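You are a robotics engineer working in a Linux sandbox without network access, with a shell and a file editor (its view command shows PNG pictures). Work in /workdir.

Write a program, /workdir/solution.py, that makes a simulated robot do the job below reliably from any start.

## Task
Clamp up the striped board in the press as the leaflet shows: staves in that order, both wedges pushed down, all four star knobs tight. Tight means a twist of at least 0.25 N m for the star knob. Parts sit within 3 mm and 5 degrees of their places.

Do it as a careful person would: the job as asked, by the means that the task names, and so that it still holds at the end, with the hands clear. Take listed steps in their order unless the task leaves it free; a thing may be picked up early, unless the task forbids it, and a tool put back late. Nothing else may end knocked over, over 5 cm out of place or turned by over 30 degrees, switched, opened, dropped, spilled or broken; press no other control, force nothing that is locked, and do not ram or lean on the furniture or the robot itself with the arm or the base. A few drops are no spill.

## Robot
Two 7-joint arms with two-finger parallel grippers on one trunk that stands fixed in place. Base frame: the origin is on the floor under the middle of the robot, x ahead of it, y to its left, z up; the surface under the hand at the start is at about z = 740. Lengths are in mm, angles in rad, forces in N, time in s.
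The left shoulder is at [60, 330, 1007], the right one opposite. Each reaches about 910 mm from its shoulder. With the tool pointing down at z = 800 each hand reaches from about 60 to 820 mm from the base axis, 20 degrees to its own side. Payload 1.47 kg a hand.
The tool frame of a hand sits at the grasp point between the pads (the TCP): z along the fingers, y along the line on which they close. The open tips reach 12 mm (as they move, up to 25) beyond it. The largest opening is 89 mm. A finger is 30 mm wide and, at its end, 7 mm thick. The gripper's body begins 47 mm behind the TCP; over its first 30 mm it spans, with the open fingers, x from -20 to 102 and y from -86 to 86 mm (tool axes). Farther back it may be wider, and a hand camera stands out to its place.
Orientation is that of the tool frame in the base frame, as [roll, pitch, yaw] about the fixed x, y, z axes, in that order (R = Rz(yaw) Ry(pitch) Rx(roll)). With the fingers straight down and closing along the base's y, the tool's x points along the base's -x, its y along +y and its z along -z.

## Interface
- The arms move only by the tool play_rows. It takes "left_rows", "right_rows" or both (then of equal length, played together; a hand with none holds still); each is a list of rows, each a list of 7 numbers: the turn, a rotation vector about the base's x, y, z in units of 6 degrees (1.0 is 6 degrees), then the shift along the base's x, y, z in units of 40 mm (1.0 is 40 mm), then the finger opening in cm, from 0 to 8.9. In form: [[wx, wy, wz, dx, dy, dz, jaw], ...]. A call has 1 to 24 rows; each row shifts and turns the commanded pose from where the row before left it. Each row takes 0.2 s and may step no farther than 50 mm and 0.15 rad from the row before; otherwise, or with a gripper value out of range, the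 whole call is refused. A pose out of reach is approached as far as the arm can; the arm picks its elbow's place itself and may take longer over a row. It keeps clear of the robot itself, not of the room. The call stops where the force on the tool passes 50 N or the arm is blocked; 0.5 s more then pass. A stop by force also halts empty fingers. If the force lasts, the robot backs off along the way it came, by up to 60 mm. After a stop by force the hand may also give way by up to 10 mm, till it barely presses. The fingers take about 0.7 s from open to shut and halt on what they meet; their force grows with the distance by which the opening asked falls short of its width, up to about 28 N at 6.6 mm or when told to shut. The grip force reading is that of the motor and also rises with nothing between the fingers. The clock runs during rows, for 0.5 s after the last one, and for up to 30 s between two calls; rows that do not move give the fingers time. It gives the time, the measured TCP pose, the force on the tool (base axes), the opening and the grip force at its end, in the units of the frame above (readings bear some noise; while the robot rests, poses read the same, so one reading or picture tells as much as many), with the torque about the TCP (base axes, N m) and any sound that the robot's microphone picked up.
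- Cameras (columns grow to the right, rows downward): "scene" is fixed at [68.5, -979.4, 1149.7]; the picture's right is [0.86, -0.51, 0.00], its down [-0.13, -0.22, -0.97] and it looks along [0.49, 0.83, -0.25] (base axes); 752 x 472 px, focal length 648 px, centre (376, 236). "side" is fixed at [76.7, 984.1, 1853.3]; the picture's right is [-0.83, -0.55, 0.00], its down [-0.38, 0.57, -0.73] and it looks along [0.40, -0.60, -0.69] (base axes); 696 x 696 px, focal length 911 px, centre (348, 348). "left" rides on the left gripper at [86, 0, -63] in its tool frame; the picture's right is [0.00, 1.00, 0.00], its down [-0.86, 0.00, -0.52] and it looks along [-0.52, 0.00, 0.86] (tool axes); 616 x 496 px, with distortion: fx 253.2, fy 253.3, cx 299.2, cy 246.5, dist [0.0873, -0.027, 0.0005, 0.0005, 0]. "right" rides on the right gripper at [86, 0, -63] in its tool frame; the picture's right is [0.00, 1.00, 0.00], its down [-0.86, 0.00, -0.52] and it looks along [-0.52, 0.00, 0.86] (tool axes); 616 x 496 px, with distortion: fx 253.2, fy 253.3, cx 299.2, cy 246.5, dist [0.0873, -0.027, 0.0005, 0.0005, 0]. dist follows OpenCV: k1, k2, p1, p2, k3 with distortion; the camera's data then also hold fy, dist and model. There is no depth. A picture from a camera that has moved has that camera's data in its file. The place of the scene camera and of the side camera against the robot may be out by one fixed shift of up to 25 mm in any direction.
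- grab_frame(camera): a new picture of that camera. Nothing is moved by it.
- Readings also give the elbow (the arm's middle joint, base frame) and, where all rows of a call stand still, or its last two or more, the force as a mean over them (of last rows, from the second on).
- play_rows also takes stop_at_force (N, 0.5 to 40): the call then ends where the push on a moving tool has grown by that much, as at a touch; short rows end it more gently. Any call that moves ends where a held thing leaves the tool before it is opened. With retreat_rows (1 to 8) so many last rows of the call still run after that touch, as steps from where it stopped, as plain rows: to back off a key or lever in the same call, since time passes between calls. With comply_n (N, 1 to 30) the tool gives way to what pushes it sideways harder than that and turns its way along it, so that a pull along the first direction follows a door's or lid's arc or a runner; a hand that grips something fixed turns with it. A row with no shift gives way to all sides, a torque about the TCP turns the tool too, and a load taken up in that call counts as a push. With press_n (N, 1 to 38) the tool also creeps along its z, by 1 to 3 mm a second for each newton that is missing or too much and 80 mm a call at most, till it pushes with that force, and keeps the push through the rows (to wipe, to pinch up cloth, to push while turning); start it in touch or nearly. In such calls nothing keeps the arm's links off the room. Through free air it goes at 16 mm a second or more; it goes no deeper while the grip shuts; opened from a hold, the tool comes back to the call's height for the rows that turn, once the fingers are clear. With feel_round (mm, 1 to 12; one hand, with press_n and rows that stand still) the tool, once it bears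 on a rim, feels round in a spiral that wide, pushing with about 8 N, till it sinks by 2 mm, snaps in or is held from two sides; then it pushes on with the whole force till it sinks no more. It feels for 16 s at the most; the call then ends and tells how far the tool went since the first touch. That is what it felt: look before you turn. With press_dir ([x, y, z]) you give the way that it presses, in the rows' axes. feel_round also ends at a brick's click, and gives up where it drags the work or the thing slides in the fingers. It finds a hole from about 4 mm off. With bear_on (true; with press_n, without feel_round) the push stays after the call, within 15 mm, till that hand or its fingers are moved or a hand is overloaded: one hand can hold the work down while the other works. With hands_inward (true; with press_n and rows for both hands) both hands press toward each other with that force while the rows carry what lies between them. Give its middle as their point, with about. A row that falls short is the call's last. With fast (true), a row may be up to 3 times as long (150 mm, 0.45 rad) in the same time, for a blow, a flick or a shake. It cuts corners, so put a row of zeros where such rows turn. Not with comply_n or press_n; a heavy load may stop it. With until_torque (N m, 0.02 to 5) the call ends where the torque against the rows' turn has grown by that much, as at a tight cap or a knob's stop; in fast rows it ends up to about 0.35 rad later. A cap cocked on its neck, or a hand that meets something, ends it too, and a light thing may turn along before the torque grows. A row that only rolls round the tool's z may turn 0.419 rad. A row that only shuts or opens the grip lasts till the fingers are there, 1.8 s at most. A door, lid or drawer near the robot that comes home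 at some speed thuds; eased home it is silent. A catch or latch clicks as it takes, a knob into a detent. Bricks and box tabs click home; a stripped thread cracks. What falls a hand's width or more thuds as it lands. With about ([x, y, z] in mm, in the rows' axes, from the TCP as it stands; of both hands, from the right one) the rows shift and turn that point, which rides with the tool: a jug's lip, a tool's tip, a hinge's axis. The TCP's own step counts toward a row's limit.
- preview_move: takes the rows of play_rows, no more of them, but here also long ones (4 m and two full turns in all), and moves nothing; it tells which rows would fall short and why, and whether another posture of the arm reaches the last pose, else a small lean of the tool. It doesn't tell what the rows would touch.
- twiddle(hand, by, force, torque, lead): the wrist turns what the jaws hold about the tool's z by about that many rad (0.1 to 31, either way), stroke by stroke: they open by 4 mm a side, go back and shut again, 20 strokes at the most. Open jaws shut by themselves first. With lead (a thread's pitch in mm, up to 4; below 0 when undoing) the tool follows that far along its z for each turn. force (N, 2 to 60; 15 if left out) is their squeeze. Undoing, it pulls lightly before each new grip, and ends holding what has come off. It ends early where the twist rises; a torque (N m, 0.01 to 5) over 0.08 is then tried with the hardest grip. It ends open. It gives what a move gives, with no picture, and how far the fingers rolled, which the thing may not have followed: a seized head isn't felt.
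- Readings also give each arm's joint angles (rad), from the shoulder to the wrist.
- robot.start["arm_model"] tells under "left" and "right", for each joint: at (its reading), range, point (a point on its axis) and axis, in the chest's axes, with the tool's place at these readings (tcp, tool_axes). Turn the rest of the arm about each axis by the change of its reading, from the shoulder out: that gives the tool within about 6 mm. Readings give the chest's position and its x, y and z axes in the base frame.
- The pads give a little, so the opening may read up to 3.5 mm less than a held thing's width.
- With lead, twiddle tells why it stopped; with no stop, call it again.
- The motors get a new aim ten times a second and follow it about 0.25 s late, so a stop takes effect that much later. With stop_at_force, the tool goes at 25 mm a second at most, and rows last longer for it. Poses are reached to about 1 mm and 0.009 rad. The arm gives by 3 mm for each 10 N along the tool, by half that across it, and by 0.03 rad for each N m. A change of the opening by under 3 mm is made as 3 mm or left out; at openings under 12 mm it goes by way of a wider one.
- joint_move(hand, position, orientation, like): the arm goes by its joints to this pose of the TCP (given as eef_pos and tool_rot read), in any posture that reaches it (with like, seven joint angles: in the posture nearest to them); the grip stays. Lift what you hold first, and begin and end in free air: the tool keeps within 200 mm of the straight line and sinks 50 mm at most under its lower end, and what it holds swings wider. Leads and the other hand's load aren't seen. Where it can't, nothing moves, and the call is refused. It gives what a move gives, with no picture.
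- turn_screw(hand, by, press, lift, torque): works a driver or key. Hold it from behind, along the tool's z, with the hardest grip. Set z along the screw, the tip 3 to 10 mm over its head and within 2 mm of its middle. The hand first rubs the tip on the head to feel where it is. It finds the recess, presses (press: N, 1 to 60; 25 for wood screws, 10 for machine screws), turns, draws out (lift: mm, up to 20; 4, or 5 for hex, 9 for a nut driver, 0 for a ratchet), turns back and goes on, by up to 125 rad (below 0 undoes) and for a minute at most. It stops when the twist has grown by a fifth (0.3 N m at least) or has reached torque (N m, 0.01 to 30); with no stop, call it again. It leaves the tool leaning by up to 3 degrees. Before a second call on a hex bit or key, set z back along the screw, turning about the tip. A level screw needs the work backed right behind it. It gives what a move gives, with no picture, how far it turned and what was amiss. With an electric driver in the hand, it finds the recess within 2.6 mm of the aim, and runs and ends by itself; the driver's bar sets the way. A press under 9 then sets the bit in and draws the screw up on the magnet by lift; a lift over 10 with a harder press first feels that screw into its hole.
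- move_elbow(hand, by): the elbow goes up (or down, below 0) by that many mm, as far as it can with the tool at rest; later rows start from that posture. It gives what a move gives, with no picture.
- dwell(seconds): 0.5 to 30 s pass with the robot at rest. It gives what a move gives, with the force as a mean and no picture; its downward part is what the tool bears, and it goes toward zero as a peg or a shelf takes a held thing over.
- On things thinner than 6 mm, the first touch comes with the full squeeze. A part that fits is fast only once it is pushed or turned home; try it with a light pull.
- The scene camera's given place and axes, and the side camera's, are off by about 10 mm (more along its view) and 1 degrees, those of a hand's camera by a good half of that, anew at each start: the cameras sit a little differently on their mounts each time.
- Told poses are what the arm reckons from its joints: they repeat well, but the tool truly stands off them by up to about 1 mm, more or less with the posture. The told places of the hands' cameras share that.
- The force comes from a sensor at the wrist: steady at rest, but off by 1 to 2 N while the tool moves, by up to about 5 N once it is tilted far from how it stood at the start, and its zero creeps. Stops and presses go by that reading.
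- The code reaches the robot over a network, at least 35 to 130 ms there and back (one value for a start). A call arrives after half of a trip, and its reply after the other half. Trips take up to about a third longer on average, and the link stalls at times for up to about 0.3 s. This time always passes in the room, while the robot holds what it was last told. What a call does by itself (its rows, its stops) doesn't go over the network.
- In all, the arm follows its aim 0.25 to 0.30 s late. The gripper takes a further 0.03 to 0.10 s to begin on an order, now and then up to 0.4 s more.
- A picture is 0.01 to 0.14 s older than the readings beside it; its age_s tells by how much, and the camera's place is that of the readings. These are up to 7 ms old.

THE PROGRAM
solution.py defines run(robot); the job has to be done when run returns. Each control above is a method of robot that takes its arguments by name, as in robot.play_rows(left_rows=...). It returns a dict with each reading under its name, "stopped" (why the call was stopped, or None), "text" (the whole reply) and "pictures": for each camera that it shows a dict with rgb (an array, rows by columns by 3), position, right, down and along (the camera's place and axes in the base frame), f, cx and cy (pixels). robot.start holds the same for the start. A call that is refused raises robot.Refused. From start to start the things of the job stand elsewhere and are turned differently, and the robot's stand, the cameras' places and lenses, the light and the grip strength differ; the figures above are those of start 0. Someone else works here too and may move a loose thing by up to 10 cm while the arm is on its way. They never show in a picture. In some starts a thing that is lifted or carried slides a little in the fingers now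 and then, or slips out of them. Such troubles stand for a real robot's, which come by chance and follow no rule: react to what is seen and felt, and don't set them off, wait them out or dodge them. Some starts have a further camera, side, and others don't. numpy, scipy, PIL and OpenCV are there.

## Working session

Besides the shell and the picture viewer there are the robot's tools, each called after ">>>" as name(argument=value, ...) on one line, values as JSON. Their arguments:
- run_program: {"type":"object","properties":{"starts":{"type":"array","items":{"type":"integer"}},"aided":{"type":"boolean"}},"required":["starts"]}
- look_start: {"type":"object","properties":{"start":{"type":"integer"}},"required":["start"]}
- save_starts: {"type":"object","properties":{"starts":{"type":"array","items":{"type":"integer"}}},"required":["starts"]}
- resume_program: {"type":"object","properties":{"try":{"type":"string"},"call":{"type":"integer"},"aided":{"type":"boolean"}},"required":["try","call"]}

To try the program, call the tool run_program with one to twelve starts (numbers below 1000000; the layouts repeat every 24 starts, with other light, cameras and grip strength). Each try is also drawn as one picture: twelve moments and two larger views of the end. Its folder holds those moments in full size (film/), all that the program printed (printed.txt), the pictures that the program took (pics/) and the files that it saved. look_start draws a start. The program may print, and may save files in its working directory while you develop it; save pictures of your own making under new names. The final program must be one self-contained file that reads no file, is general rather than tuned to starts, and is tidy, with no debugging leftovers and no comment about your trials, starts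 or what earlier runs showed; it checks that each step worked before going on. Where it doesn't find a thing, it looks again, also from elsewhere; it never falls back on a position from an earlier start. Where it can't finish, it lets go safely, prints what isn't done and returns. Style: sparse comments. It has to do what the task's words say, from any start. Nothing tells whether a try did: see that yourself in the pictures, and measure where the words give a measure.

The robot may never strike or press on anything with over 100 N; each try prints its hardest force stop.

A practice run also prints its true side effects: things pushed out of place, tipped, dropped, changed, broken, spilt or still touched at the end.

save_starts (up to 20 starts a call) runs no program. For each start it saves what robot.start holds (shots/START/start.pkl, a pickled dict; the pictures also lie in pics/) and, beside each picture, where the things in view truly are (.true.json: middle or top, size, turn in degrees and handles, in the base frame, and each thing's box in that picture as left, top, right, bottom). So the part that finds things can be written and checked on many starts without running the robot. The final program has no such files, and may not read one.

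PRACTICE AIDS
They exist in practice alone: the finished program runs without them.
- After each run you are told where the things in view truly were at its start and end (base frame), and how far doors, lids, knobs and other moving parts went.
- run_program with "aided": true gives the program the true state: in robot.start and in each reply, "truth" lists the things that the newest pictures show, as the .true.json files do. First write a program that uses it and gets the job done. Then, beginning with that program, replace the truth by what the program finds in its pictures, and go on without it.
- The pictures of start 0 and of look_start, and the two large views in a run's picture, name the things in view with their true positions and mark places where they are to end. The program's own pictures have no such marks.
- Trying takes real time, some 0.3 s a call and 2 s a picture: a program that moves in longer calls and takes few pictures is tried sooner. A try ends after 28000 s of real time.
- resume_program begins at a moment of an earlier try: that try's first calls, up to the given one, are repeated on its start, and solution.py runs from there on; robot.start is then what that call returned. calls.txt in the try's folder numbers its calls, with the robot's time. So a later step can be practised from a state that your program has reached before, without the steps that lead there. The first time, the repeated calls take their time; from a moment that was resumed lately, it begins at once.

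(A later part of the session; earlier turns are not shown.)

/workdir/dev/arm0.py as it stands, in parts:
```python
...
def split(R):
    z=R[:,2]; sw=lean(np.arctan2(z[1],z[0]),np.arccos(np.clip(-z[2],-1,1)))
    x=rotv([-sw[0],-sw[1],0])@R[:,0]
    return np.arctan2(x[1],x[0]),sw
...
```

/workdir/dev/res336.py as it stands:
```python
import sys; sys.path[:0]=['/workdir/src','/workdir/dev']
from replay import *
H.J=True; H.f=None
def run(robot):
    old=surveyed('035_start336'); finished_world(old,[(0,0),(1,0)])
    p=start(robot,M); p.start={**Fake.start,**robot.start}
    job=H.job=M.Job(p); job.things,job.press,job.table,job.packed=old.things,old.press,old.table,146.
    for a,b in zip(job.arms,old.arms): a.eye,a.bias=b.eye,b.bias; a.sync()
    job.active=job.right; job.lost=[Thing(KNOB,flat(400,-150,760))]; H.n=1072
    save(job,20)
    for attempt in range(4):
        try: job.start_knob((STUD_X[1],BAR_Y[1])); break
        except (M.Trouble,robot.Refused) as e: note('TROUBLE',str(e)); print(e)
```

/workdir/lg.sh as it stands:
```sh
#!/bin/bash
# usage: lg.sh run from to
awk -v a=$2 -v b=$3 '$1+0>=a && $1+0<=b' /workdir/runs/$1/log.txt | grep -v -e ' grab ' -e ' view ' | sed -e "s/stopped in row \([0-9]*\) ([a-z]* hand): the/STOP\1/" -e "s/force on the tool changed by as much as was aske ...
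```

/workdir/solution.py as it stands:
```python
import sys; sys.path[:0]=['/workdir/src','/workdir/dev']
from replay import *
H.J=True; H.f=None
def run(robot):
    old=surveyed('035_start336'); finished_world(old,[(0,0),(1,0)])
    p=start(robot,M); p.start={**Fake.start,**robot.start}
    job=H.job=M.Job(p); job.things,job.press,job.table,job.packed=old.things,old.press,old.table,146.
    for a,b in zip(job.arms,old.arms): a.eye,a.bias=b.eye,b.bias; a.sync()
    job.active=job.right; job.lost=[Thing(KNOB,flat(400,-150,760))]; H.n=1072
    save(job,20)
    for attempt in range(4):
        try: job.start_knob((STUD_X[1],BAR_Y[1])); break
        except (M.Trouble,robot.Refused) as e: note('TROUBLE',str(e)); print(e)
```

```bash
cd /workdir; cp tmp/solution_v5.py solution.py; ./lg.sh 036_start336 1072 1105 | cut -c1-175; python - <<'EOF'
import json,glob
for f in sorted(glob.glob('/workdir/runs/035_start336/pics/*.json'),key=lambda f:int(f.split('/')[-1].split('_')[0]))[-45:-42]: print(f)
EOF
grep -n grab_frame runs/035_start336/calls.txt | sed -n '/^10[5-9]\|^11[0-3]/p' | cut -d: -f2 | tr '\n' ';'
```

```text
1072 0.0 dropped knob <400.0 -150.0 760.0 | 0.0 0.0 0.0>
1072 0.0 travel right 1000.00 0 <364.6 -168.7 910.0 y97.9 t15.0>
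1073 1695.3 . r 22 <365.1 -170.2 909.6 y97.8 t14.7> F [ 0.3 0. -0.7] T 0.00 0.01 -0.01 g 88.8 J0.7,-0.4,-0.3,2.6,0.2,0.8,-1.4 
1074 1696.2 . r 1 <365.0 -170.5 909.9 y97.8 t14.7> F [ 0.6 0.1 -0.7] T -0.01 0.07 0.00 g 88.8 J0.7,-0.4,-0.3,2.6,0.2,0.8,-1.4 
1075 1696.2 travel right 910.00 0 <364.6 -168.7 910.0 y27.9 t15.0>
1076 1699.3 . r 12 <365.2 -170.5 909.8 y28.0 t15.1> F [-0.5 -0.1 -0.7] T 0.01 -0.13 0.00 g 88.8 J0.3,-0.6,0.2,2.8,0.1,0.6,-0.1 
1077 1700.1 . r 1 <365.1 -170.5 909.7 y28.0 t15.1> F [-0.5 0. -0.7] T 0.02 -0.13 0.00 g 88.8 J0.3,-0.6,0.2,2.8,0.1,0.6,-0.1 
1078 1700.1 travel right 910.00 0 <364.6 -168.7 910.0 y-42.1 t15.0>
1079 1703.2 . r 12 <361.4 -167.6 909.1 y-40.5 t15.6> F [-12.9 5.6 -0.7] T -0.22 -0.63 0.85 g 88.8 J-0.0,-0.5,0.7,2.7,0.1,0.8,1.2 
1080 1704.0 . r 1 <361.4 -167.7 909.1 y-40.4 t15.7> F [-13. 5.6 -0.8] T -0.22 -0.64 0.85 g 88.8 J-0.0,-0.5,0.7,2.7,0.1,0.8,1.2 
1081 1704.0 located knob 0.30 <443.8 -186.1 758.6 | 94.5 50.6 -59.2>
1081 1704.0 travel right 990.00 0 <400.0 -350.0 990.0 y0.0 t15.0>
1082 1718.8 . r 0 <361.2 -167.8 909.0 y-40.4 t15.7> F [-12.4 5.9 -0.6] T -0.29 -0.61 0.81 g 88.8 J0.1,-0.5,0.5,2.7,-0.1,0.8,1.3 {'hand': 'right', 'by': 300} 
1083 1721.4 . r 10 <405.2 -353.6 991.1 y-1.6 t14.2> F [-0.2 0.8 -0.7] T -0.10 -0.09 -0.03 g 88.8 J0.2,-0.7,-0.2,2.6,-0.2,0.9,0.1 
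1084 1722.2 . r 1 <400.5 -350.8 990.0 y-0.2 t14.6> F [-0.3 0.3 -0.5] T -0.03 -0.09 -0.02 g 88.8 J0.2,-0.7,-0.2,2.6,-0.2,0.9,0.1 
1085 1723.0 . r 1 <400.5 -350.7 990.0 y-0.2 t14.6> F [-0.2 0.3 -0.6] T -0.03 -0.08 -0.02 g 88.8 J0.2,-0.7,-0.2,2.6,-0.2,0.9,0.1 
1086 1723.0 travel right 990.00 0 <720.0 -330.0 990.0 y0.0 t30.0>
1087 1726.7 . r 11 <720.0 -331.3 989.9 y-0.1 t30.0> F [-0.6 0.3 -1.1] T -0.02 -0.21 -0.03 g 88.8 J0.2,0.3,-0.2,1.8,0.1,0.5,-0.1 
1088 1727.5 . r 1 <720.1 -331.2 989.9 y-0.1 t30.0> F [-0.5 0.1 -1.1] T 0.01 -0.19 0.00 g 88.8 J0.2,0.3,-0.2,1.8,0.1,0.5,-0.1 
1089 1727.5 travel right 990.00 0 <450.0 0.0 990.0 y0.0 t20.0>
1090 1730.8 . r 13 <450.4 -1.6 990.3 y0.2 t20.2> F [ 0.1 -0.1 -1.1] T 0.02 -0.07 0.00 g 88.8 J0.7,-0.1,0.1,2.1,-0.3,0.8,1.0 
1091 1731.6 . r 1 <450.7 -1.8 990.2 y0.1 t20.2> F [ 0. -0.1 -1.1] T 0.02 -0.09 0.00 g 88.8 J0.7,-0.1,0.1,2.1,-0.3,0.8,1.0 
1092 1731.6 travel right 1000.00 0 <410.0 -610.0 1000.0 y-34.4 t0.0>
1093 1738.2 . r 18 <410.8 -611.1 999.8 y-34.6 t0.2> F [-0.5 0.5 -0.8] T -0.06 -0.09 -0.02 g 88.8 J0.3,-0.2,-0.9,2.0,-0.1,1.2,0.0 
1093 1738.2 travel left 1000.00 0 <410.0 610.0 1000.0 y34.4 t0.0>
1094 1740.0 . l 6 <421.7 -166.2 999.8 y-66.2 t69.8> F [0.3 0.4 0.9] T 0.10 0.07 -0.08 g 88.8 J2.8,-0.8,-1.7,2.4,0.3,-0.6,-0.9 
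1095 1741.3 . l 0 <421.8 -166.3 999.6 y-66.2 t69.8> F [0.4 0.4 1.1] T 0.12 0.09 -0.10 g 88.8 J3.0,-0.5,-2.0,2.4,-0.1,-0.6,-0.4 {'hand': 'left', 'by': 300} 
1096 1746.2 . l 21 <410.2 612.0 1001.3 y34.1 t0.1> F [0.3 0.4 1.3] T -0.06 0.06 -0.02 g 88.8 J0.8,-0.5,-1.3,2.0,-0.5,1.3,0.3 
1096 1746.2 travel left 1000.00 0 <400.0 420.0 990.0 y0.0 t15.0>
1097 1747.3 . l 0 <410.3 611.1 1000.0 y34.0 t0.0> F [0.7 0.6 1.7] T -0.11 0.11 -0.02 g 88.8 J0.6,-0.2,-1.1,2.0,-0.2,1.2,0.1 {'hand': 'left', 'by': 300} 
1098 1749.5 . l 8 <399.1 421.1 990.5 y0.3 t15.1> F [0.5 0.6 1.2] T -0.09 0.12 -0.03 g 88.8 J0.5,-0.8,-0.7,2.6,-0.5,1.0,0.1 
1099 1750.3 . l 1 <399.2 421.4 990.7 y0.4 t15.1> F [0.5 0.7 1.2] T -0.10 0.13 -0.04 g 88.8 J0.5,-0.8,-0.7,2.6,-0.5,1.0,0.1 
1100 1750.3 travel left 990.00 0 <720.0 440.0 990.0 y0.0 t30.0>
1101 1751.9 . l 0 <399.2 421.1 990.2 y0.4 t15.1> F [0.4 0.3 1.4] T -0.06 0.12 -0.03 g 88.8 J-0.3,-0.6,0.0,2.6,0.1,0.9,-0.4 {'hand': 'left', 'by': 300} 
1102 1754.8 . l 11 <719.6 440.8 989.9 y-0.3 t29.8> F [0.2 0.5 1.4] T -0.07 0.13 -0.05 g 88.8 J-0.2,0.3,0.1,1.7,0.1,0.6,-0.3 
1103 1755.5 . l 1 <719.3 440.9 990.3 y-0.3 t29.9> F [0.5 0.4 1.2] T -0.06 0.16 -0.05 g 88.8 J-0.2,0.3,0.1,1.8,0.1,0.6,-0.3 
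1104 1755.5 travel left 990.00 0 <590.0 130.0 990.0 y0.0 t30.0>
1105 1758.4 . l 11 <589.7 130.9 990.6 y-0.0 t30.1> F [0.6 0.5 1.4] T -0.07 0.19 -0.05 g 88.8 J0.2,0.0,0.2,2.1,-0.4,0.5,0.7 
/workdir/runs/035_start336/pics/779_left.json
/workdir/runs/035_start336/pics/792_left.json
/workdir/runs/035_start336/pics/805_left.json
107 169.0 s grab_frame;110 172.9 s grab_frame;1051 1650.2 s grab_frame;1054 1654.1 s grab_frame;1057 1658.0 s grab_frame;1062 1678.7 s grab_frame;1083 1712.5 s grab_frame;1086 1716.4 s grab_frame;1089 1720.3 s grab_frame;1092 1741.2 s grab_frame;1108 1770.4 s grab_frame;1121 1796.5 s grab_frame;1124 1800.4 s grab_frame;1127 1804.3 s grab_frame;1130 1826.1 s grab_frame;
```

```bash
cd /workdir; awk '$1>=990 && $1<=1052' runs/035_start336/calls.txt | grep -v play_rows | tr '\n' ';'; n=$(awk '$1>=1005 && /grab/ {print $1; exit}' runs/035_start336/calls.txt); echo; echo $n; sed -i "s/H.n=1072/H.n=$n/" dev/res336.py; cp dev/res336.py solution.py
```

```text
997 1558.9 s grab_frame;1011 1577.5 s grab_frame;1014 1581.4 s grab_frame;1017 1585.4 s grab_frame;1020 1597.7 s grab_frame;1031 1612.0 s grab_frame;1032 1613.1 s move_elbow;1035 1617.0 s grab_frame;1038 1620.8 s grab_frame;1041 1636.1 s grab_frame;1051 1650.2 s grab_frame;
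1011
```

```bash
cd /workdir; cp solution.py tmp/last_dev_wrapper.py; cp tmp/solution_v5.py solution.py; ls; ls tmp | head -50; wc -l src/* solution.py; cat build.py; cat lg.sh sm.sh
```

```text
__pycache__
build.py
dev
lg.sh
mont.py
pics
runs
shots
sm.sh
solution.py
src
start0
t1.py
t_tri.py
tmp
tools_a.py
tools_b.py
010_start16.png
010_start5.png
a.jpg
a.png
a.txt
a1.png
a2.png
a3.png
b.png
b.txt
b1.png
b2.png
b3.png
bed.jpg
c1.txt
c2.txt
cal.jpg
h_a.txt
h_b.txt
l.txt
last_dev_wrapper.py
left.png
loc_a.txt
loc_b.txt
m.png
m2.png
plan.txt
plan_a.txt
plan_b.txt
plan_c.txt
plan_d.txt
plans0.png
plans1.png
r.txt
scene0.png
scene1.png
scene2.png
scene3.png
side.png
solution_v1.py
solution_v2.py
solution_v3.py
solution_v4.py
solution_v5.py
src_bak1
src_bak2
src_bak3
src_bak4
src_bak5
src_bak6
      0 src/__pycache__
    285 src/a_geo.py
    559 src/b_vis.py
    155 src/c_arm.py
    242 src/d_plan.py
    760 src/e_job.py
   1976 solution.py
   3977 total
import re,sys
out=[]
for n in ('a_geo','b_vis','c_arm','d_plan','e_job'):
    s=open(f'/workdir/src/{n}.py').read()
    s=re.sub(r'^from \w_\w+ import \*\n','',s,flags=re.M)
    s=re.sub(r'^ *note\(.*\n','',s,flags=re.M)
    out.append(s.rstrip('\n')+'\n')
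text='\n\n'.join(out)
assert 'note(' not in text
compile(text,'solution.py','exec')
open(sys.argv[1] if len(sys.argv)>1 else '/workdir/solution.py','w').write(text); print(len(text.split('\n')),'lines')
#!/bin/bash
# usage: lg.sh run from to
awk -v a=$2 -v b=$3 '$1+0>=a && $1+0<=b' /workdir/runs/$1/log.txt | grep -v -e ' grab ' -e ' view ' | sed -e "s/stopped in row \([0-9]*\) ([a-z]* hand): the/STOP\1/" -e "s/force on the tool changed by as much as was asked/force/" -e "s/; the commanded pose is now the measured one//" -e "s/stop_at_force/saf/" -e 's/  */ /g' | cut -c1-190
#!/bin/bash
# usage: sm.sh runprefix width lines : events of each run
for d in /workdir/runs/$1*; do echo "== $(basename $d) $(tail -1 $d/log.txt | cut -c1-40)"; grep -e TROUBLE -e ' EXC' -e Error -e ' located' -e ' drag ' $d/log.txt | grep -v 'slipped out' | sed 's/  */ /g' | cut -c1-${2:-130} | head -${3:-12}; donewc: src/__pycache__: Is a directory
```

```bash
cd /workdir; cat src/e_job.py | sed -n 1,400p
```

```text
from d_plan import *
# ---------------------------------------------------------------- the job

class Job:
    def __init__(self, robot):
        self.readings, self.troubles = dict(robot.start), (Trouble, robot.Refused)
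        self.left, self.right = self.arms = [Arm(robot, side, self.readings) for side in ("left", "right")]
        self.things, self.press, self.table = [], None, None
        self.lost = []  # things that are no longer where they were last known
        self.active, self.held, self.hold, self.width, self.origin = None, None, None, 0.0, None
        self.knobs = {}
        self.packed = 0.0  # width of the staves that lie against the fence

    def others(self, *things):
        return [thing for thing in self.things if thing not in things and thing is not self.held]

    def spare(self, kind):
        return [thing for thing in self.things if thing.kind is kind and thing.loose]

    def missing(self, kind):
        return STOCK.get(kind, 1) - sum(thing.kind is kind for thing in self.things)

    def lose(self, thing):
        self.things.remove(thing)
        self.lost.append(thing)

    def on_press(self, thing):
        return (footprint(thing.kind, thing.pose) & footprint(PRESS, self.press.pose)).sum() > 20

    # ------------------------------------------------------------ moving

    def use(self, arm):
        if self.active not in (None, arm):
            self.park(self.active)
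        self.active = arm

    def park(self, arm):
        home = tool_pose(410, arm.shoulder[1] + 280 * arm.sign, TABLE + 260, 0.6 * arm.sign)
        self.cross(arm, home, None if self.held else 89)
        if arm.tangled():
            arm.untangle(home)
            self.check_hold(arm)

    def travel(self, arm, goal, opening=None):
        if arm.tangled() and not self.held:
            self.park(arm)
        self.cross(arm, goal, opening)
        if difference(arm.pose, goal)[0] > 5:
            self.move(arm, goal)
        if np.greater(difference(arm.pose, goal), (8, 0.06)).any():
            self.park(arm)
            raise Trouble("the hand fell short")

    def cross(self, arm, goal, opening):
        """Goes up, across and down to the goal, as low as is clear."""
        start, others = arm.target, self.others()
        hands = [hand_shape(gap) for gap in {arm.gap, arm.gap if opening is None else opening}]
        lowest = max(start[2, 3], goal[2, 3])
        for z, draw_in in [(z, d) for z in np.arange(lowest, max(lowest, TABLE + 300) + 1, 14) for d in (0, 0.15, 0.3)]:
            a, b = (arm.within_reach(raised(T, z - T[2, 3])) for T in (start, goal))
            inner = [frame(T[:3, :3], T[:3, 3] + draw_in * (arm.shoulder - T[:3, 3]) * (1, 1, 0)) for T in (a, b)]
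            via = [a, *inner, b] if draw_in else [a, b]
            path = np.array([arm.pose_at(q) for q in arm.steps(arm.coordinates(a), via[1:], 15, 0.1)])
            room = min(clearance(path, hand, others).min() for hand in hands)
            if self.held:
                room = min(room, clearance(path @ inv(self.hold), self.held.kind.shape, others).min())
            if room > 12:
                break
        else:
            raise Trouble("no clear way for the hand")
        note("travel", arm.side, z, draw_in, goal)
        if z - start[2, 3] > 5 and start[2, 3] < TABLE + 130:
            self.move(arm, via.pop(0), stride=30)
        arm.lift_elbow()
        self.move(arm, *via, goal, opening=opening)

    def move(self, arm, *poses, **options):
        stopped = arm.go(*poses, **options)
        self.check_hold(arm)
        if stopped:
            raise Trouble(f"the hand was stopped: {stopped}")

    def check_hold(self, arm):
        if self.held:
            self.held.pose = arm.pose @ inv(self.hold)
            if arm.gap < self.width - 5:
                thing, self.held = self.held, None
                self.lose(thing)
                raise Trouble(f"the {thing.kind.name} slipped out")

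    # ------------------------------------------------------------ looking

    def look_from(self, arm, x, y, height, yaw=0, tilt=30):
        self.use(arm)
        self.travel(arm, arm.within_reach(tool_pose(x, y, TABLE + height, rad(yaw), rad(tilt))), 89)
        return arm.look()

    def overview(self, arm):
        stands = [(400, 420, 15), (720, 440, 30), (590, 130, 30)] if arm is self.left else [(400, -350, 15), (720, -330, 30), (450, 0, 20)]
        return [self.look_from(arm, x, y, 250, 0, tilt) for x, y, tilt in stands]

    def sight_press(self, arm):
        """Looks over the table and calibrates the arm's camera on the press. Returns the views and the press's pose."""
        views, near = self.overview(arm), self.press and self.press.pose
        press = find_press(views, near)
        for x, y in ((620, 250), (620, -150), (480, 100)):
            if press is None:
                views.append(self.look_from(arm, x, y, 270))
                press = find_press(views, near)
        if press is None:
            self.arms.reverse()  # the other camera may see it better
            raise Trouble("the press was not found")
        x, y, _ = apply(press, (-120, 0, 0))
        views += [self.look_from(arm, x, y + 15 * (arm.sign - 1), 160, yaw, 15) for yaw in (-80, 80)]
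        seen = {view: pose for view in views[2:] if (pose := fit_press(close_by(press), [view])) is not None}
        press, support = calibrate(list(seen), list(seen.values())) if len(seen) > 1 else (None, 0)
        note("press", press, support, inv(CAMERA) @ arm.eye.mount)
        if support < 0.7:
            arm.eye = Eye()
            raise Trouble("the press was not seen well enough")
        self.press = Thing(PRESS, press)
        return views, press

    def survey(self):
        """Finds the press and the parts, and makes both arms agree on where the press is."""
        sightings = [self.sight_press(arm) for arm in self.arms]
        pose, views = mean_on_table([press for _, press in sightings]), []
        for arm, (own, press) in zip(self.arms, sightings):
            bias = apply(pose, (-90, 0, 0)) - apply(press, (-90, 0, 0))
            arm.bias, arm.aim[:3] = arm.bias + bias, arm.aim[:3] + bias
            for view in own:
                view.tool = frame(p=bias) @ view.tool
                view.refresh()
            views += own
        self.press = Thing(PRESS, pose)
        self.things, self.table = [self.press], find_table(views, pose)
        leaflet = find_leaflet(views, pose)
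        if leaflet is not None:
            self.things.append(Thing(LEAFLET, leaflet))
        self.find_missing(views)

    def open_area(self, without=None):
        """The part of the grid where the table is free."""
        area = self.table.copy()
        for thing in self.others(without):
            area &= ~footprint(thing.kind, thing.pose)
        return area

    def find_missing(self, views):
        for kind in (HOLDER, *STOCK):
            if self.missing(kind):
                self.things += find_parts(kind, views, self.open_area(), self.others(), self.missing(kind))

    def update(self, view, near):
        """Measures the loose things near a point anew, and looks for those that are no longer where they were."""
        gone = []
        for thing in self.others():
            if thing.loose and norm((thing.at - near)[:2]) < 90 + thing.kind.half[0] and showing([view], thing.at):
                merit, pose = judge_on_table(thing.kind, [thing.pose], [view], self.others(thing))
                note("update", thing.kind.name, merit, pose, pose[:3, 3] - thing.at)
                if merit > thing.kind.sure:
                    thing.pose = pose
                else:
                    gone.append(thing)
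        for thing in gone:
            self.lose(thing)
        self.find_missing([view])
        note("view", view, self)

    def look_round(self, kind, point):
        """Looks from three sides for a thing that may lie any way about a point."""
        arm = min(self.arms,
                  key=lambda arm: np.interp(norm((point - arm.shoulder)[:2]), (160, 360, 560, 1560), (600, 0, 0, 1000)) - 120 * (arm is self.active))
        bearing = heading(point - arm.shoulder)
        x, y, _ = apply(flat(*arm.shoulder, bearing), (max(norm((point - arm.shoulder)[:2]) - 40, 340), 0, 0))
        yaws = sorted((-70, 0, 70), reverse=bool(arm.twist(arm.target) > 0))
        views = [self.look_from(arm, x, y, 170, np.degrees(bearing) + yaw, 15) for yaw in yaws]
        merit, pose = locate(kind, views, self.others(), self.table, point, 200)
        note("located", kind.name, merit, pose)
        if merit > max(kind.sure, 0.55):
            self.things.append(Thing(kind, pose))
        self.find_missing(views)
        note("view", views[-1], self)

    def recover(self):
        """Looks for the lost things where they were last known."""
        while self.lost:
            thing = self.lost[-1]
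            if thing.kind in STOCK and self.missing(thing.kind):
                note("dropped", thing.kind.name, thing.pose)
                self.look_round(thing.kind, thing.at)
            self.lost.pop()

    def search(self, kind):
        """Looks over the whole table until a spare thing of the kind is known."""
        views = []
        for arm in sorted(self.arms, key=lambda arm: arm is not self.active):
            views += self.overview(arm)
            self.find_missing(views)
            if self.spare(kind):
                return
        points = [np.array((x, y, TABLE)) for x in (420, 760) for y in (-380, -80, 220, 520)]
        hints = [locate(kind, showing(views, point), self.others(), self.table, point, 190) for point in points if showing(views, point)]
        for merit, pose in sorted(hints, key=lambda hint: -hint[0])[:3]:
            if merit > 0.3 and not self.spare(kind):
                self.look_round(kind, pose[:3, 3])
        if not self.spare(kind):
            raise Trouble(f"no {kind.name} was found")

    # ------------------------------------------------------------ choosing

    def spots(self, thing, rest=None):
        """Free places on the table to set a thing down, upright unless a rest is given; the handiest first."""
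        kind, spots = thing.kind, []
        rest = kind.rests[0] if rest is None else rest
        room = cv2.distanceTransform(self.open_area(thing).astype(np.uint8), cv2.DIST_L2, 5) * CELL
        half, tilted = abs(rest[:3, :3]) @ kind.half, rest[2, 2] < 0.9
        along = np.linspace(-1, 1, 9)[:, None] * (half - min(half[:2])) * (1, 1, 0)
        yaws = rad(np.arange(0, 360, 15) if tilted else np.arange(0, 1 if kind is KNOB else 180 if kind.long else 360, 30))
        for x, y, yaw in product(range(340, 700, 30), range(-420, 540, 30), yaws):
            i, j, _ = ((apply(flat(x, y, 0, yaw), along) - (GRID_X[0, 0], GRID_Y[0, 0], 0)) / CELL).astype(int).T
            margin = room[i, j].min() - min(half[:2])
            if margin > 20:
                cost = np.hypot(x - 450, y - self.press.at[1] / 2) / 100 + max(55 - margin, 0) / 8
                spots.append((flat(x, y, 0, yaw) @ rest, cost + abs(wrap(yaw)) * (kind is WEDGE and not tilted)))
        return sorted(spots, key=lambda spot: spot[1])

    def direct(self, thing, goals, others):
        plans = [Picks(arm, thing, others).plan(goals) for arm in self.arms]
        for plan in filter(None, plans):
            plan.cost += 0.8 * (plan.arm is not self.active)
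        return cheapest(plans)

    def by_way_of_table(self, thing, spots, goals=None, rough=False):
        """A plan that sets the thing down on a spot, from where it can be taken straight to one of the goals."""
        others, plans = self.others(thing), []
        picks = [p for p in (Picks(arm, thing, others, rough) for arm in self.arms) if len(p.costs)]
        for spot in spots if picks else ():
            plan = cheapest(p.plan([spot]) for p in picks)
            onward = plan and (self.direct(Thing(thing.kind, spot[0]), goals, others) if goals else plan)
            if onward:
                plan.cost, plan.final = plan.cost + onward.cost + 6, False
                plans.append(plan)
                if len(plans) == 5:
                    break
        return cheapest(plans)

    def choose(self, things, goals):
        plans = [plan for plan in (self.direct(thing, goals, self.others(thing)) for thing in things) if plan]
        if min([plan.cost for plan in plans], default=np.inf) > 9.5:
            plans += filter(None, (self.by_way_of_table(thing, self.spots(thing)[:80], goals) for thing in things))
        return min(plans, key=lambda plan: plan.cost - plan.thing.at[0] / 120, default=None)

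    def righting(self, thing):
        """A plan that sets a toppled thing down a quarter turn nearer to upright."""
        if thing.toppled == 1:
            return self.by_way_of_table(thing, self.spots(thing))
        return self.by_way_of_table(thing, self.spots(thing, thing.kind.rests[1]), self.spots(thing)[:100])

    def spots_as_it_lies(self, thing):
        return self.spots(thing, thing.kind.on_table(flat(0, 0, 0, -heading(thing.pose[:3, 0]))[:3, :3] @ thing.pose[:3, :3]))[:300]

    def lifting_out(self, thing):
        """A plan that takes a thing however it can be taken, and sets it down as it is on a free spot."""
        return self.by_way_of_table(thing, self.spots_as_it_lies(thing), rough=True)

    # ------------------------------------------------------------ handling

    def stand_off(self, arm, tool):
        """Where the camera has a good look at what the tool is about to touch."""
        return arm.within_reach(raised(tool, 62) @ flat(0, 0, -35))

    def aside(self, arm, wedge, tool):
        """Only from one side does it show which way a wedge faces."""
        across = wedge.pose[:3, 1] * (1, 1, 0)
        return self.stand_off(arm, frame(p=110 * across * np.sign((arm.shoulder - wedge.at) @ across)) @ tool)

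    def still_there(self, arm, thing, tool):
        """Has a close look before the tool goes to a thing. Returns how far it lies off, or None if it was moved."""
        self.use(arm)
        before, stands = thing.pose, [self.stand_off(arm, tool)]
        if thing.kind is WEDGE and not thing.toppled:
            stands.insert(0, self.aside(arm, thing, tool))
        for stand in stands:
            self.travel(arm, stand, 89)
            self.update(arm.look(), thing.at)
            shift, turn = difference(before, thing.pose)
            if thing not in self.things or shift > 8 or (turn > 0.3 and thing.kind is not KNOB):
                return None
        return frame(p=thing.at - before[:3, 3]) if thing.kind is KNOB else thing.pose @ inv(before)

    def take(self, kind, goals):
        """Picks up a thing of the kind so that it can be set on one of the goals. Returns the arm."""
        if self.held:  # an attempt went wrong, so the hold is not to be trusted
            thing = self.held
            self.put_aside()
            self.lose(thing)
        for _ in range(14):
            self.recover()
            if not self.spare(kind):
                self.search(kind)
            astray = [thing for thing in self.things if thing.loose and thing.kind in STOCK and (thing.toppled or self.on_press(thing))]
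            things = astray[:1] or self.spare(kind)
            plan = self.righting(things[0]) if things[0].toppled else things[0].kind is kind and self.choose(things, goals)
            if astray or kind is WEDGE:
                plan = plan or cheapest(map(self.lifting_out, things))
            if not plan:
                self.make_room(things)
            elif self.pick(plan):
                if plan.final:
                    return plan.arm
                self.set_down(plan.arm, plan.goals)
                if plan.rough or (plan.thing.toppled and plan.thing.kind is KNOB):
                    self.lose(plan.thing)
        raise Trouble(f"no {kind.name} could be picked up")

    def descend(self, arm, tool, height=30):
        """Brings empty fingers down to a pose, feeling their way."""
        arm.settle(raised(tool, height))
        if arm.go(tool, stride=5, stop_at_force=6):
            arm.rise(60)
            raise Trouble("the fingers met something on their way down")

    def pick(self, plan):
        """Returns whether the thing was taken; it is not if a close look calls for a new plan."""
        arm, thing, tool = plan.arm, plan.thing, plan.tool
        note("plan", arm.side, thing.kind.name, plan.final, plan.cost, thing.pose, plan.tool, plan.opening, plan.goals[0][0])
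        offset = self.still_there(arm, thing, tool)
        if offset is None:
            return False
        tool = offset @ tool
        if clearance([tool], hand_shape(plan.opening), self.others(thing))[0] < 0.8 or arm.stretch(tool) > arm.STRETCH + 3:
            return False
        arm.go(arm.within_reach(raised(tool, 50)), opening=plan.opening)
        try:
            self.descend(arm, tool, 34)
            arm.grip(0)
            note("gap", arm.gap, plan.width)
            least, most = plan.width + np.array((-plan.width + 9, 8) if plan.rough else (-4 - 8 * (thing.kind is WEDGE), 2.5))
            if not least < arm.gap < most:
                arm.grip(max(plan.opening, arm.gap + 6))
                arm.rise(60)
                raise Trouble(f"the fingers did not close on the {thing.kind.name}")
        except Trouble:
            self.lose(thing)
            raise
        slip = inv(tool) @ arm.pose
        slip = nudge((slip[0, 3], 0, slip[2, 3], 0, 100 * logv(slip[:3, :3])[1], 0))
        self.held, self.hold, self.width, self.origin = thing, inv(thing.pose) @ tool @ slip, arm.gap, thing.pose
        self.move(arm, arm.within_reach(raised(arm.target, 30)), stride=10)
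        return True

    def room_plans(self, things):
        """For things that cannot be picked up as they lie: the best drag, or else a plan to move a neighbour."""
        ways = [way for thing in things for way in drags(self.arms, thing, self.others(thing), self.table)]
        way = min(ways, key=lambda way: way[0], default=None)
        if way is None or way[0] > 30:
            apart = {other: min(spacing(thing, other) for thing in things) for other in self.others(*things) if other.loose}
            for other in sorted(apart, key=apart.get):
                if apart[other] < (60 if other.kind is KNOB else 120) and other.kind is not HOLDER and not other.toppled:
                    plan = self.direct(other, self.spots(other)[:40], self.others(other))
                    if plan:
                        return None, plan
        return way, None

    def make_room(self, things):
        way, plan = self.room_plans(things)
        if way:
            self.drag(*way[1:])
        elif not plan:
            self.lose(things[0])
            raise Trouble(f"the {things[0].kind.name} cannot be reached")
        elif self.pick(plan):
            self.set_down(plan.arm, plan.goals)

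    def drag(self, arm, thing, start, opening, shift):
        """Shut fingers press on the thing's top; open ones go down behind it."""
        note("drag", arm.side, thing.kind.name, thing.pose, start, opening, shift)
        offset = self.still_there(arm, thing, start)
        if offset is not None:
            start = offset @ start
            arm.go(arm.within_reach(raised(start, 50)), opening=opening)
            arm.settle(raised(start, 30 if opening else 18))
            if arm.go(raised(start, 0 if opening else -9), stride=2.5, stop_at_force=4) and not opening:
                arm.go(raised(arm.target, -3))
            arm.touch(shift * (1 + opening / 10 / norm(shift)), 12, 5)
            thing.pose = frame(p=(arm.pose - start)[:3, 3] * (1, 1, 0) - shift * opening / 10 / norm(shift)) @ thing.pose
            arm.rise(50)

    def measure_hold(self, view):
        """Sees how the held thing sits in the fingers."""
        kind, axes = self.held.kind, view.tool[:3, :3]
        pose = view.tool @ inv(self.hold)
        guesses = [pose @ flat(0, 0, 0, yaw) for yaw in rad(np.array((0, 15, 30, 45)))] if kind is KNOB else [pose]
        level = pose[:3, :3] if kind is KNOB else flat(0, 0, 0, heading(axes[:, 1]) - pi / 2)[:3, :3]
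        steady = judge(kind, guesses, [view], [], sigma=(2, 2, 0, 0, 0, 20) if kind is KNOB else (2, 0.5, 0, 0, 0, 0.5),
                       axes=level, reaches=(7, 5, 3, 2))
        slid = judge(kind, guesses, [view], [], sigma=(4, 0.5, 4, 0.5, 8, 0.5), axes=axes, reaches=(14, 10, 7, 5, 3, 2))
        merit, fitted = slid if slid[0] > steady[0] + (0.17 if kind in (WEDGE, KNOB) else 0.03) else steady
        note("hold", steady[0], inv(pose) @ steady[1], slid[0], inv(pose) @ slid[1], "slid" if fitted is slid[1] else "")
```

```bash
cd /workdir; cat src/e_job.py | sed -n 400,760p; cat dev/res336.py
```

```text
        note("hold", steady[0], inv(pose) @ steady[1], slid[0], inv(pose) @ slid[1], "slid" if fitted is slid[1] else "")
        if merit > 0.4:
            self.held.pose, self.hold = fitted, inv(fitted) @ view.tool

    def way_to_put(self, goals):
        return best_put(self.active, self.held.kind, self.hold[None], np.array([self.width]), np.zeros(1), goals, self.others())

    def line_up(self, arm, goals, height):
        """Holds the thing a little above a goal and measures it against the press. Returns its pose at the goal."""
        for _ in range(4):
            best = self.way_to_put(goals)
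            if best is None:
                raise Trouble(f"the {self.held.kind.name} cannot be set in its place as it is held")
            goal = best[2]
            hover = arm.within_reach(raised(goal @ self.hold, height))
            self.travel(arm, hover)
            view = arm.look()
            before = self.hold
            self.measure_hold(view)
            press, support, amount = refit(PRESS, self.press.pose, [view], self.others(self.press) + [self.held],
                                           sigma=(1, 1, 0, 0, 0, 0.4), reaches=(6, 4, 3, 2))
            note("local press", support, amount, inv(self.press.pose) @ press)
            note("view", view, self)
            if self.held.kind is KNOB:
                goal = goal @ flat(0, 0, 0, heading((before @ inv(self.hold))[:3, 0]))
            shift, turn = difference(raised(goal @ self.hold, height), hover)
            if shift < 8 and turn < 0.06:
                near = norm((goal[:3, 3] - apply(press, (-90, 0, 0)))[:2]) < 160
                return press @ inv(self.press.pose) @ goal if near and support > 0.4 and amount > 30 else goal
        raise Trouble(f"the {self.held.kind.name} keeps sliding in the fingers")

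    def lower(self, arm, pose, start, force, stride=2.0):
        """Lowers the held thing from a height above the pose onto it. Returns how far above it it stopped."""
        tool = pose @ self.hold
        arm.settle(raised(tool, start))
        self.check_hold(arm)
        arm.go(tool, stride=stride, stop_at_force=force)
        self.check_hold(arm)
        note("lower", arm.pose[:3, 3] - tool[:3, 3])
        return arm.pose[2, 3] - tool[2, 3]

    def release(self, arm, pose, play=5, height=35):
        arm.grip(self.width + play)
        self.held.pose, self.held = pose, None
        arm.rise(height)

    def set_down(self, arm, spots):
        """Sets the held thing on a spot or, if none suits its hold, back where it was."""
        spots = spots + [(self.origin, 50)]
        pose = self.line_up(arm, [(raised(pose, rise), cost + rise) for pose, cost in spots for rise in (0, 3, 8)], 60)
        pose[2, 3] = min((spot for spot, _ in spots), key=lambda spot: difference(spot, pose)[0])[2, 3]
        self.move(arm, raised(pose @ self.hold, 30))
        self.lower(arm, raised(pose, -2), 26, 3, stride=2.5)
        self.release(arm, pose, 18, 50)

    def put_aside(self):
        spots = self.spots(self.held)[:80]
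        self.set_down(self.active, spots if self.way_to_put(spots) else self.spots_as_it_lies(self.held))

    # ------------------------------------------------------------ steps

    def in_press(self, x, y, z, yaw=0.0):
        return self.press.pose @ flat(x, y, z, yaw)

    def off_place(self, thing, place):
        """How a thing lies against its place: shifts along the press's axes, and the turn."""
        return (thing.at - place[:3, 3]) @ self.press.pose[:3, :3], thing.kind.apart(thing.pose, place)[1]

    def found_at(self, kind, place, low, high, turn):
        """A spare thing that already lies about a place, within bounds along the press's axes, or None."""
        if not self.held:
            self.recover()
            for thing in self.spare(kind):
                shift, angle = self.off_place(thing, place)
                if (low < shift).all() and (shift < high).all() and angle < turn:
                    return thing

    def in_place(self, kind, place, low, high, turn):
        """Whether a spare thing already lies in a place; it then counts as set."""
        thing = self.found_at(kind, place, low, high, turn)
        if thing:
            thing.pose, thing.loose = place, False
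        return bool(thing)

    def confirm(self, thing, place, most=3.5, wrong=()):
        """Looks whether a thing sits in its place, and not in one of the wrong poses."""
        view, others = self.active.look(), self.others(thing)
        there, _ = judge(thing.kind, [place], [view], others, sigma=(0.3, 0.3, 0, 0, 0, 0.2), reaches=(4, 3, 2))
        merit, thing.pose = judge(thing.kind, [place, *wrong], [view], others, sigma=(3, 3, 3, 3, 3, 3))
        shift, turn = self.off_place(thing, place)
        note("confirm", thing.kind.name, there, merit, shift, turn)
        note("view", view, self)
        if there < max(merit - 0.08, 0.5) and (merit < 0.45 or norm(shift) > most or turn > 0.08):
            self.lose(thing)
            raise Trouble(f"the {thing.kind.name} is not in its place")
        thing.pose, thing.loose = place, False

    def lay_stave(self, kind):
        width = 2 * kind.half[1]
        place = self.in_press(-self.packed - width / 2, 0, BED + 11, pi / 2)
        if not self.in_place(kind, place, (-2, -3, -3), (3, 3, 3), 0.04):
            stave = self.found_at(kind, place, (self.packed + width - 125, -5, -3.5), (4, 5, 3.5), 0.2) or self.bring_stave(kind, place)
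            self.push_home(stave, place)
            self.confirm(stave, place)
        self.packed += width

    def bring_stave(self, kind, place):
        """Sets a stave on the bed, far enough short of its place to leave room for the fingers."""
        gaps = [gap for gap in (11, 13, 18, 28, 40, 55, 70, 85) if self.packed + gap + 2 * kind.half[1] < 159.5]
        goals = [(frame(p=-gap * self.press.pose[:3, 0]) @ place, gap / 40) for gap in gaps]
        arm = self.take(kind, goals)
        stave, pose = self.held, self.line_up(arm, goals, 36)
        for side in (0, 1.8, -1.8, 3.6, -3.6):
            if self.lower(arm, pose @ flat(side, 0, 0), 26 if side == 0 else 16, 3) < 6:
                self.release(arm, pose, 3.5)
                return stave
        arm.rise(25)
        raise Trouble("the stave came down on something")

    def push_home(self, stave, place):
        """Pushes a stave along the bed until it lies against the fence or the stave before it."""
        half, others = stave.kind.half[1], self.others(stave)
        x0, x1 = (apply(inv(self.press.pose), T[:3, 3])[0] - half - 45 * abs(T[:3, 0] @ self.press.pose[:3, 0]) for T in (stave.pose, place))
        choices = []
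        for arm in self.arms:
            for opening, opening_cost in ((60, 0), (0, 1.5)):
                for tilt in TILTS[:7]:
                    tip = finger_reach(opening)
                    front, low = tip * np.sin(tilt) + 15 * np.cos(tilt), tip * np.cos(tilt) + 15 * np.sin(tilt)
                    start, end = (self.press.pose @ tool_pose(x - front, 0, BED + 3.5 + low, 0, tilt) for x in (x0 - 5, x1))
                    cost = strain(arm, end) + crowding([start], opening, others)[0] + 6 * tilt + opening_cost + 4 * (arm is not self.active)
                    choices.append((cost, arm, opening, start, end))
        cost, arm, opening, start, end = min(choices, key=lambda choice: choice[0])
        if not np.isfinite(cost):
            raise Trouble("the stave cannot be pushed home")
        self.use(arm)
        self.travel(arm, raised(start, 34), opening)
        self.descend(arm, start)
        ahead = self.press.pose[:3, 0]
        if not arm.go(frame(p=-4 * ahead) @ end, stride=5, stop_at_force=8):
            arm.touch(9 * ahead, 7)
        note("pushed", (end[:3, 3] - arm.pose[:3, 3]) @ ahead, arm.read("contact_force"))
        arm.go(frame(p=-4 * ahead) @ arm.pose)
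        arm.rise(60)

    def set_wedge(self, slot):
        place = self.in_press(-self.packed - 16, slot, BED + 25)
        if self.in_place(WEDGE, place, (-4, -3, -3), (3, 3, 10), 0.1):
            return
        arm = self.take(WEDGE, [(place, 0)])
        wedge, (ahead, across, up) = self.held, self.press.pose[:3, :3].T
        pose = self.line_up(arm, [(place, 0)], 36)
        # Between the slots there is room to feel for the last stave with the wedge's foot.
        self.move(arm, pose @ flat(-9, -slot, 36) @ self.hold)
        if arm.touch(-22 * up, 4, 4) or not arm.touch(20 * ahead, 4):
            arm.rise(25)
            raise Trouble("the wedge did not find the last stave")
        pose = pose @ flat((arm.pose @ inv(self.hold) - pose)[:3, 3] @ ahead, 0, 0)
        note("felt", inv(place) @ pose)
        self.move(arm, pose @ flat(-3, -slot, 32) @ self.hold, pose @ flat(-2, 0, 30) @ self.hold, stride=15)
        for side in (0, 1.2, -1.2, 2.4, -2.4):
            if self.lower(arm, pose @ flat(-1.5, side, 12), 15, 4, stride=1.5) < 3.5:
                break
            arm.rise(6)
        else:
            raise Trouble("the wedge did not go into its slot")
        arm.go(pose @ flat(0, side, -2) @ self.hold, stride=1.5, stop_at_force=8)
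        note("wedge", arm.pose[:3, 3] - (pose @ self.hold)[:3, 3])
        self.release(arm, place, 12, 55)
        self.travel(arm, self.aside(arm, wedge, place @ tool_pose(0, 0, 28)), 89)
        backwards = place @ flat(5, 0, 1, pi) @ turned(0, 0.2, 0)
        self.confirm(wedge, place, 6, [backwards])

    def press_down(self, wedge):
        choices = []
        for arm in self.arms:
            for tilt in TILTS[:5]:
                tool = wedge.pose @ fingertip((3 * (tilt == 0), 0, 25), 0, tilt)
                choices.append((strain(arm, tool) + 30 * tilt + 2 * (arm is not self.active), arm, tool))
        _, arm, tool = min(choices, key=lambda choice: choice[0])
        self.use(arm)
        self.travel(arm, raised(tool, 25), 0)
        arm.settle(raised(tool, 22))
        arm.go(raised(tool, -6), stride=2.5, stop_at_force=3)
        note("touch", arm.pose[2, 3] - tool[2, 3], arm.read("contact_force"))
        zero = arm.read("contact_force")[2]
        pressed = arm.go(raised(tool, -24), stride=1.1, stop_at_force=30) or arm.read("contact_force")[2] - zero > 18
        height = arm.pose[2, 3] - tool[2, 3]
        note("pressed", height, arm.read("contact_force"))
        arm.sync()
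        arm.rise(30)
        if not pressed or height > 5:
            raise Trouble("the wedge is not down")

    def press_wedges(self, rounds):
        for wedge in [thing for thing in self.things if thing.kind is WEDGE] * rounds:
            self.press_down(wedge)

    def lay_bar(self, y):
        place = self.in_press(BAR_X, y, BED + 33)
        if self.in_place(BAR, place, (-3, -3, -3), (3, 3, 3), 0.09):
            return
        arm = self.take(BAR, [(place, 0)])
        bar, pose = self.held, self.line_up(arm, [(place, 0)], 50)
        for dx, dy in AROUND:
            if self.lower(arm, frame(p=(dx, dy, 0)) @ pose, 43, 4) < 7:
                break
            arm.go(raised(pose @ self.hold, 45), stride=5)
        else:
            raise Trouble("the bar did not go over the studs")
        self.release(arm, place, 12, 60)
        self.confirm(bar, place)

    def start_knob(self, stud):
        place = self.in_press(*stud, THREAD_TOP)
        knob = self.found_at(KNOB, place, (-2.5, -2.5, -10), (2.5, 2.5, 3), 0.2)
        if not knob:
            goals = [(self.in_press(*stud, STUD_TOP + 11), 0)]
            arm = self.take(KNOB, goals)
            knob, pose = self.held, self.line_up(arm, goals, 14)
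            for dx, dy in AROUND:
                if self.lower(arm, frame(p=(dx, dy, -10)) @ pose, 15, 4, stride=1.2) < 6:
                    break
            else:
                raise Trouble("the knob did not go onto its stud")
            note("started", inv(self.press.pose) @ knob.pose)
            self.release(arm, place, 12, 45)
            self.knob_height(knob)
        knob.pose = self.in_press(*stud, np.clip(knob.at[2] - TABLE, THREAD_SEAT, THREAD_TOP))
        knob.loose, self.knobs[stud] = False, knob

    def knob_height(self, knob):
        """Looks how high a knob sits on its stud."""
        view = self.active.look()
        guesses = [knob.pose @ flat(0, 0, 0, yaw) for yaw in rad(np.array((0, 15, 30, 45)))]
        merit, pose = judge(KNOB, guesses, [view], self.others(knob), sigma=(0.4, 0.4, 5, 0, 0, 20))
        note("knob", merit, inv(self.press.pose) @ pose, knob.at[2] - TABLE)
        note("view", view, self)
        if merit < 0.4:
            self.lose(knob)
            raise Trouble("the knob is not on its stud")
        return pose[2, 3] - TABLE

    def arc(self, knob):
        """The longest clockwise stroke round a knob: the arm, its first tool pose and the angle."""
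        yaws, best = rad(np.arange(175, -176, -5)), (-np.inf,)
        for arm in self.arms:
            base = flat(*knob.at, arm.bearing(knob.pose))
            for tilt in TILTS[:8]:
                hold = grasp(KNOB, np.array([0, 0, 1.0]), np.array([0, -1.0, 0]), tilt, 14 + 6 * np.sin(tilt))
                tools = np.array([base @ flat(0, 0, 0, yaw) @ hold for yaw in yaws])
                ok = arm.reaches(tools) & (clearance(tools, hand_shape(46), self.others(knob)) > 1.5)
                for a, b in np.flatnonzero(np.diff(np.r_[0, ok, 0])).reshape(-1, 2):
                    worth = np.log(b - a) - 1.5 * tilt + 0.2 * (arm is self.active)
                    best = max(best, (worth, arm, tools[a], yaws[a] - yaws[b - 1]), key=lambda choice: choice[0])
        if best[0] < 1:
            raise Trouble("there is no room to turn the knob")
        return best[1:]

    def stroke(self, arm, knob, span, torque):
        """Grips a knob and turns it by the span, or until it takes the torque. Returns the angle and the torque."""
        zero, start, yaw = arm.read("wrist_torque")[2], arm.target, arm.aim[3]
        arm.grip(0)
        if not 30 < arm.gap < 42:
            arm.grip(50)
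            raise Trouble("the fingers did not close on the knob")
        angles = np.linspace(0, span, int(span / 0.27) + 2)[1:]
        path = [raised(swung(start, knob.at, -angle), -PITCH * angle / 2 / pi) for angle in angles]
        free = knob.at[2] - TABLE - PITCH * span / 2 / pi > THREAD_SEAT + 0.5
        stopped = arm.go(*path, turn=0.3 if free else 0.1, fast=bool(free), until_torque=0.6 * torque + 0.1 * free)
        twist = arm.read("wrist_torque")[2] - zero
        for _ in range(20 if stopped else 0):
            if twist > torque or yaw - arm.aim[3] > span:
                break
            arm.go(swung(arm.target, knob.at, -0.035))
            twist = arm.read("wrist_torque")[2] - zero
        angle = yaw - arm.aim[3]
        arm.grip(50)
        return angle, twist

    def screw(self, stud, torque, height=THREAD_SEAT - 4):
        """Turns a knob clockwise until it takes the torque or is down to the height."""
        if self.knobs[stud] not in self.things:
            self.start_knob(stud)
        knob = self.knobs[stud]
        arm, tool, span = self.arc(knob)
        note("arc", arm.side, span, tool)
        self.use(arm)
        self.travel(arm, raised(tool, 40), 50)
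        self.descend(arm, tool)
        while True:
            left = (knob.at[2] - TABLE - height) / PITCH * 2 * pi
            angle, twist = self.stroke(arm, knob, min(span, max(left, 0.3)), torque)
            tool, knob.pose = (raised(T, -PITCH * angle / 2 / pi) for T in (tool, knob.pose))
            note("stroke", angle, twist, knob.at[2] - TABLE)
            if twist > torque or left - angle < 0.3:
                break
            arm.go(*[swung(tool, knob.at, -a) for a in np.linspace(angle, 0, int(angle / 0.38) + 2)[1:]], turn=0.42, fast=True)
            arm.sync()
            arm.go(tool)
        arm.rise(45)
        if twist < torque or knob.at[2] - TABLE > THREAD_SEAT + 1.5:  # else it took the torque where its thread ends
            seen = self.knob_height(knob)
            if seen > THREAD_TOP - 2 or (twist < torque and height < THREAD_SEAT):
                knob.pose[2, 3] = TABLE + np.clip(seen - 1, THREAD_SEAT, THREAD_TOP)
                raise Trouble("the knob did not go down its thread")
        knob.pose[2, 3] = TABLE + max(height, THREAD_SEAT)

    def steps(self):
        yield "find the press and the parts", self.survey
        for n, name in enumerate(ORDER):
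            yield f"lay stave {n + 1} ({name})", partial(self.lay_stave, STAVES[name])
        for slot in SLOTS:
            yield "set a wedge", partial(self.set_wedge, slot)
        yield "push the wedges down", partial(self.press_wedges, 2)
        for y in BAR_Y:
            yield "lay a bar", partial(self.lay_bar, y)
        for y in BAR_Y:
            # One knob alone would lever the bar up, so both come down before either is tightened.
            back, front = ((x, y) for x in STUD_X)
            yield "put on a front knob", partial(self.start_knob, front)
            yield "run it down", partial(self.screw, front, SNUG, THREAD_SEAT + 1.1)
            yield "put on a back knob", partial(self.start_knob, back)
            yield "run it down", partial(self.screw, back, SNUG)
            yield "tighten the front knob", partial(self.screw, front, TIGHT)
            yield "tighten the back knob", partial(self.screw, back, TIGHT)
            yield "push the wedges down again", partial(self.press_wedges, 1)  # clamping works them up a little
        yield "clear the hands", lambda: self.park(self.active)

    def let_go(self):
        """Sets down whatever is held and takes the hand away."""
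        arm = self.active
        if self.held:
            with suppress(*self.troubles):
                self.put_aside()
        with suppress(*self.troubles):
            if self.held:
                arm.touch((0, 0, TABLE - self.held.at[2]), 3, 5)
                self.release(arm, self.held.pose, 12, 60)
            if arm:
                self.park(arm)

    def attempt(self, name, step):
        for _ in range(12):
            try:
                step()
                return True
            except self.troubles as trouble:
                print(f"{name}: {trouble}")
        return False


def run(robot):
    job = Job(robot)
    steps = list(job.steps())
    for n, (name, step) in enumerate(steps):
        if not job.attempt(name, step):
            job.let_go()
            print("Not done:", "; ".join(name for name, _ in steps[n:]))
            return
    print("The board is clamped up.")
import sys; sys.path[:0]=['/workdir/src','/workdir/dev']
from replay import *
H.J=True; H.f=None
def run(robot):
    old=surveyed('035_start336'); finished_world(old,[(0,0),(1,0)])
    p=start(robot,M); p.start={**Fake.start,**robot.start}
    job=H.job=M.Job(p); job.things,job.press,job.table,job.packed=old.things,old.press,old.table,146.
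    for a,b in zip(job.arms,old.arms): a.eye,a.bias=b.eye,b.bias; a.sync()
    job.active=job.right; job.lost=[Thing(KNOB,flat(400,-150,760))]; H.n=1011
    save(job,20)
    for attempt in range(4):
        try: job.start_knob((STUD_X[1],BAR_Y[1])); break
        except (M.Trouble,robot.Refused) as e: note('TROUBLE',str(e)); print(e)
```

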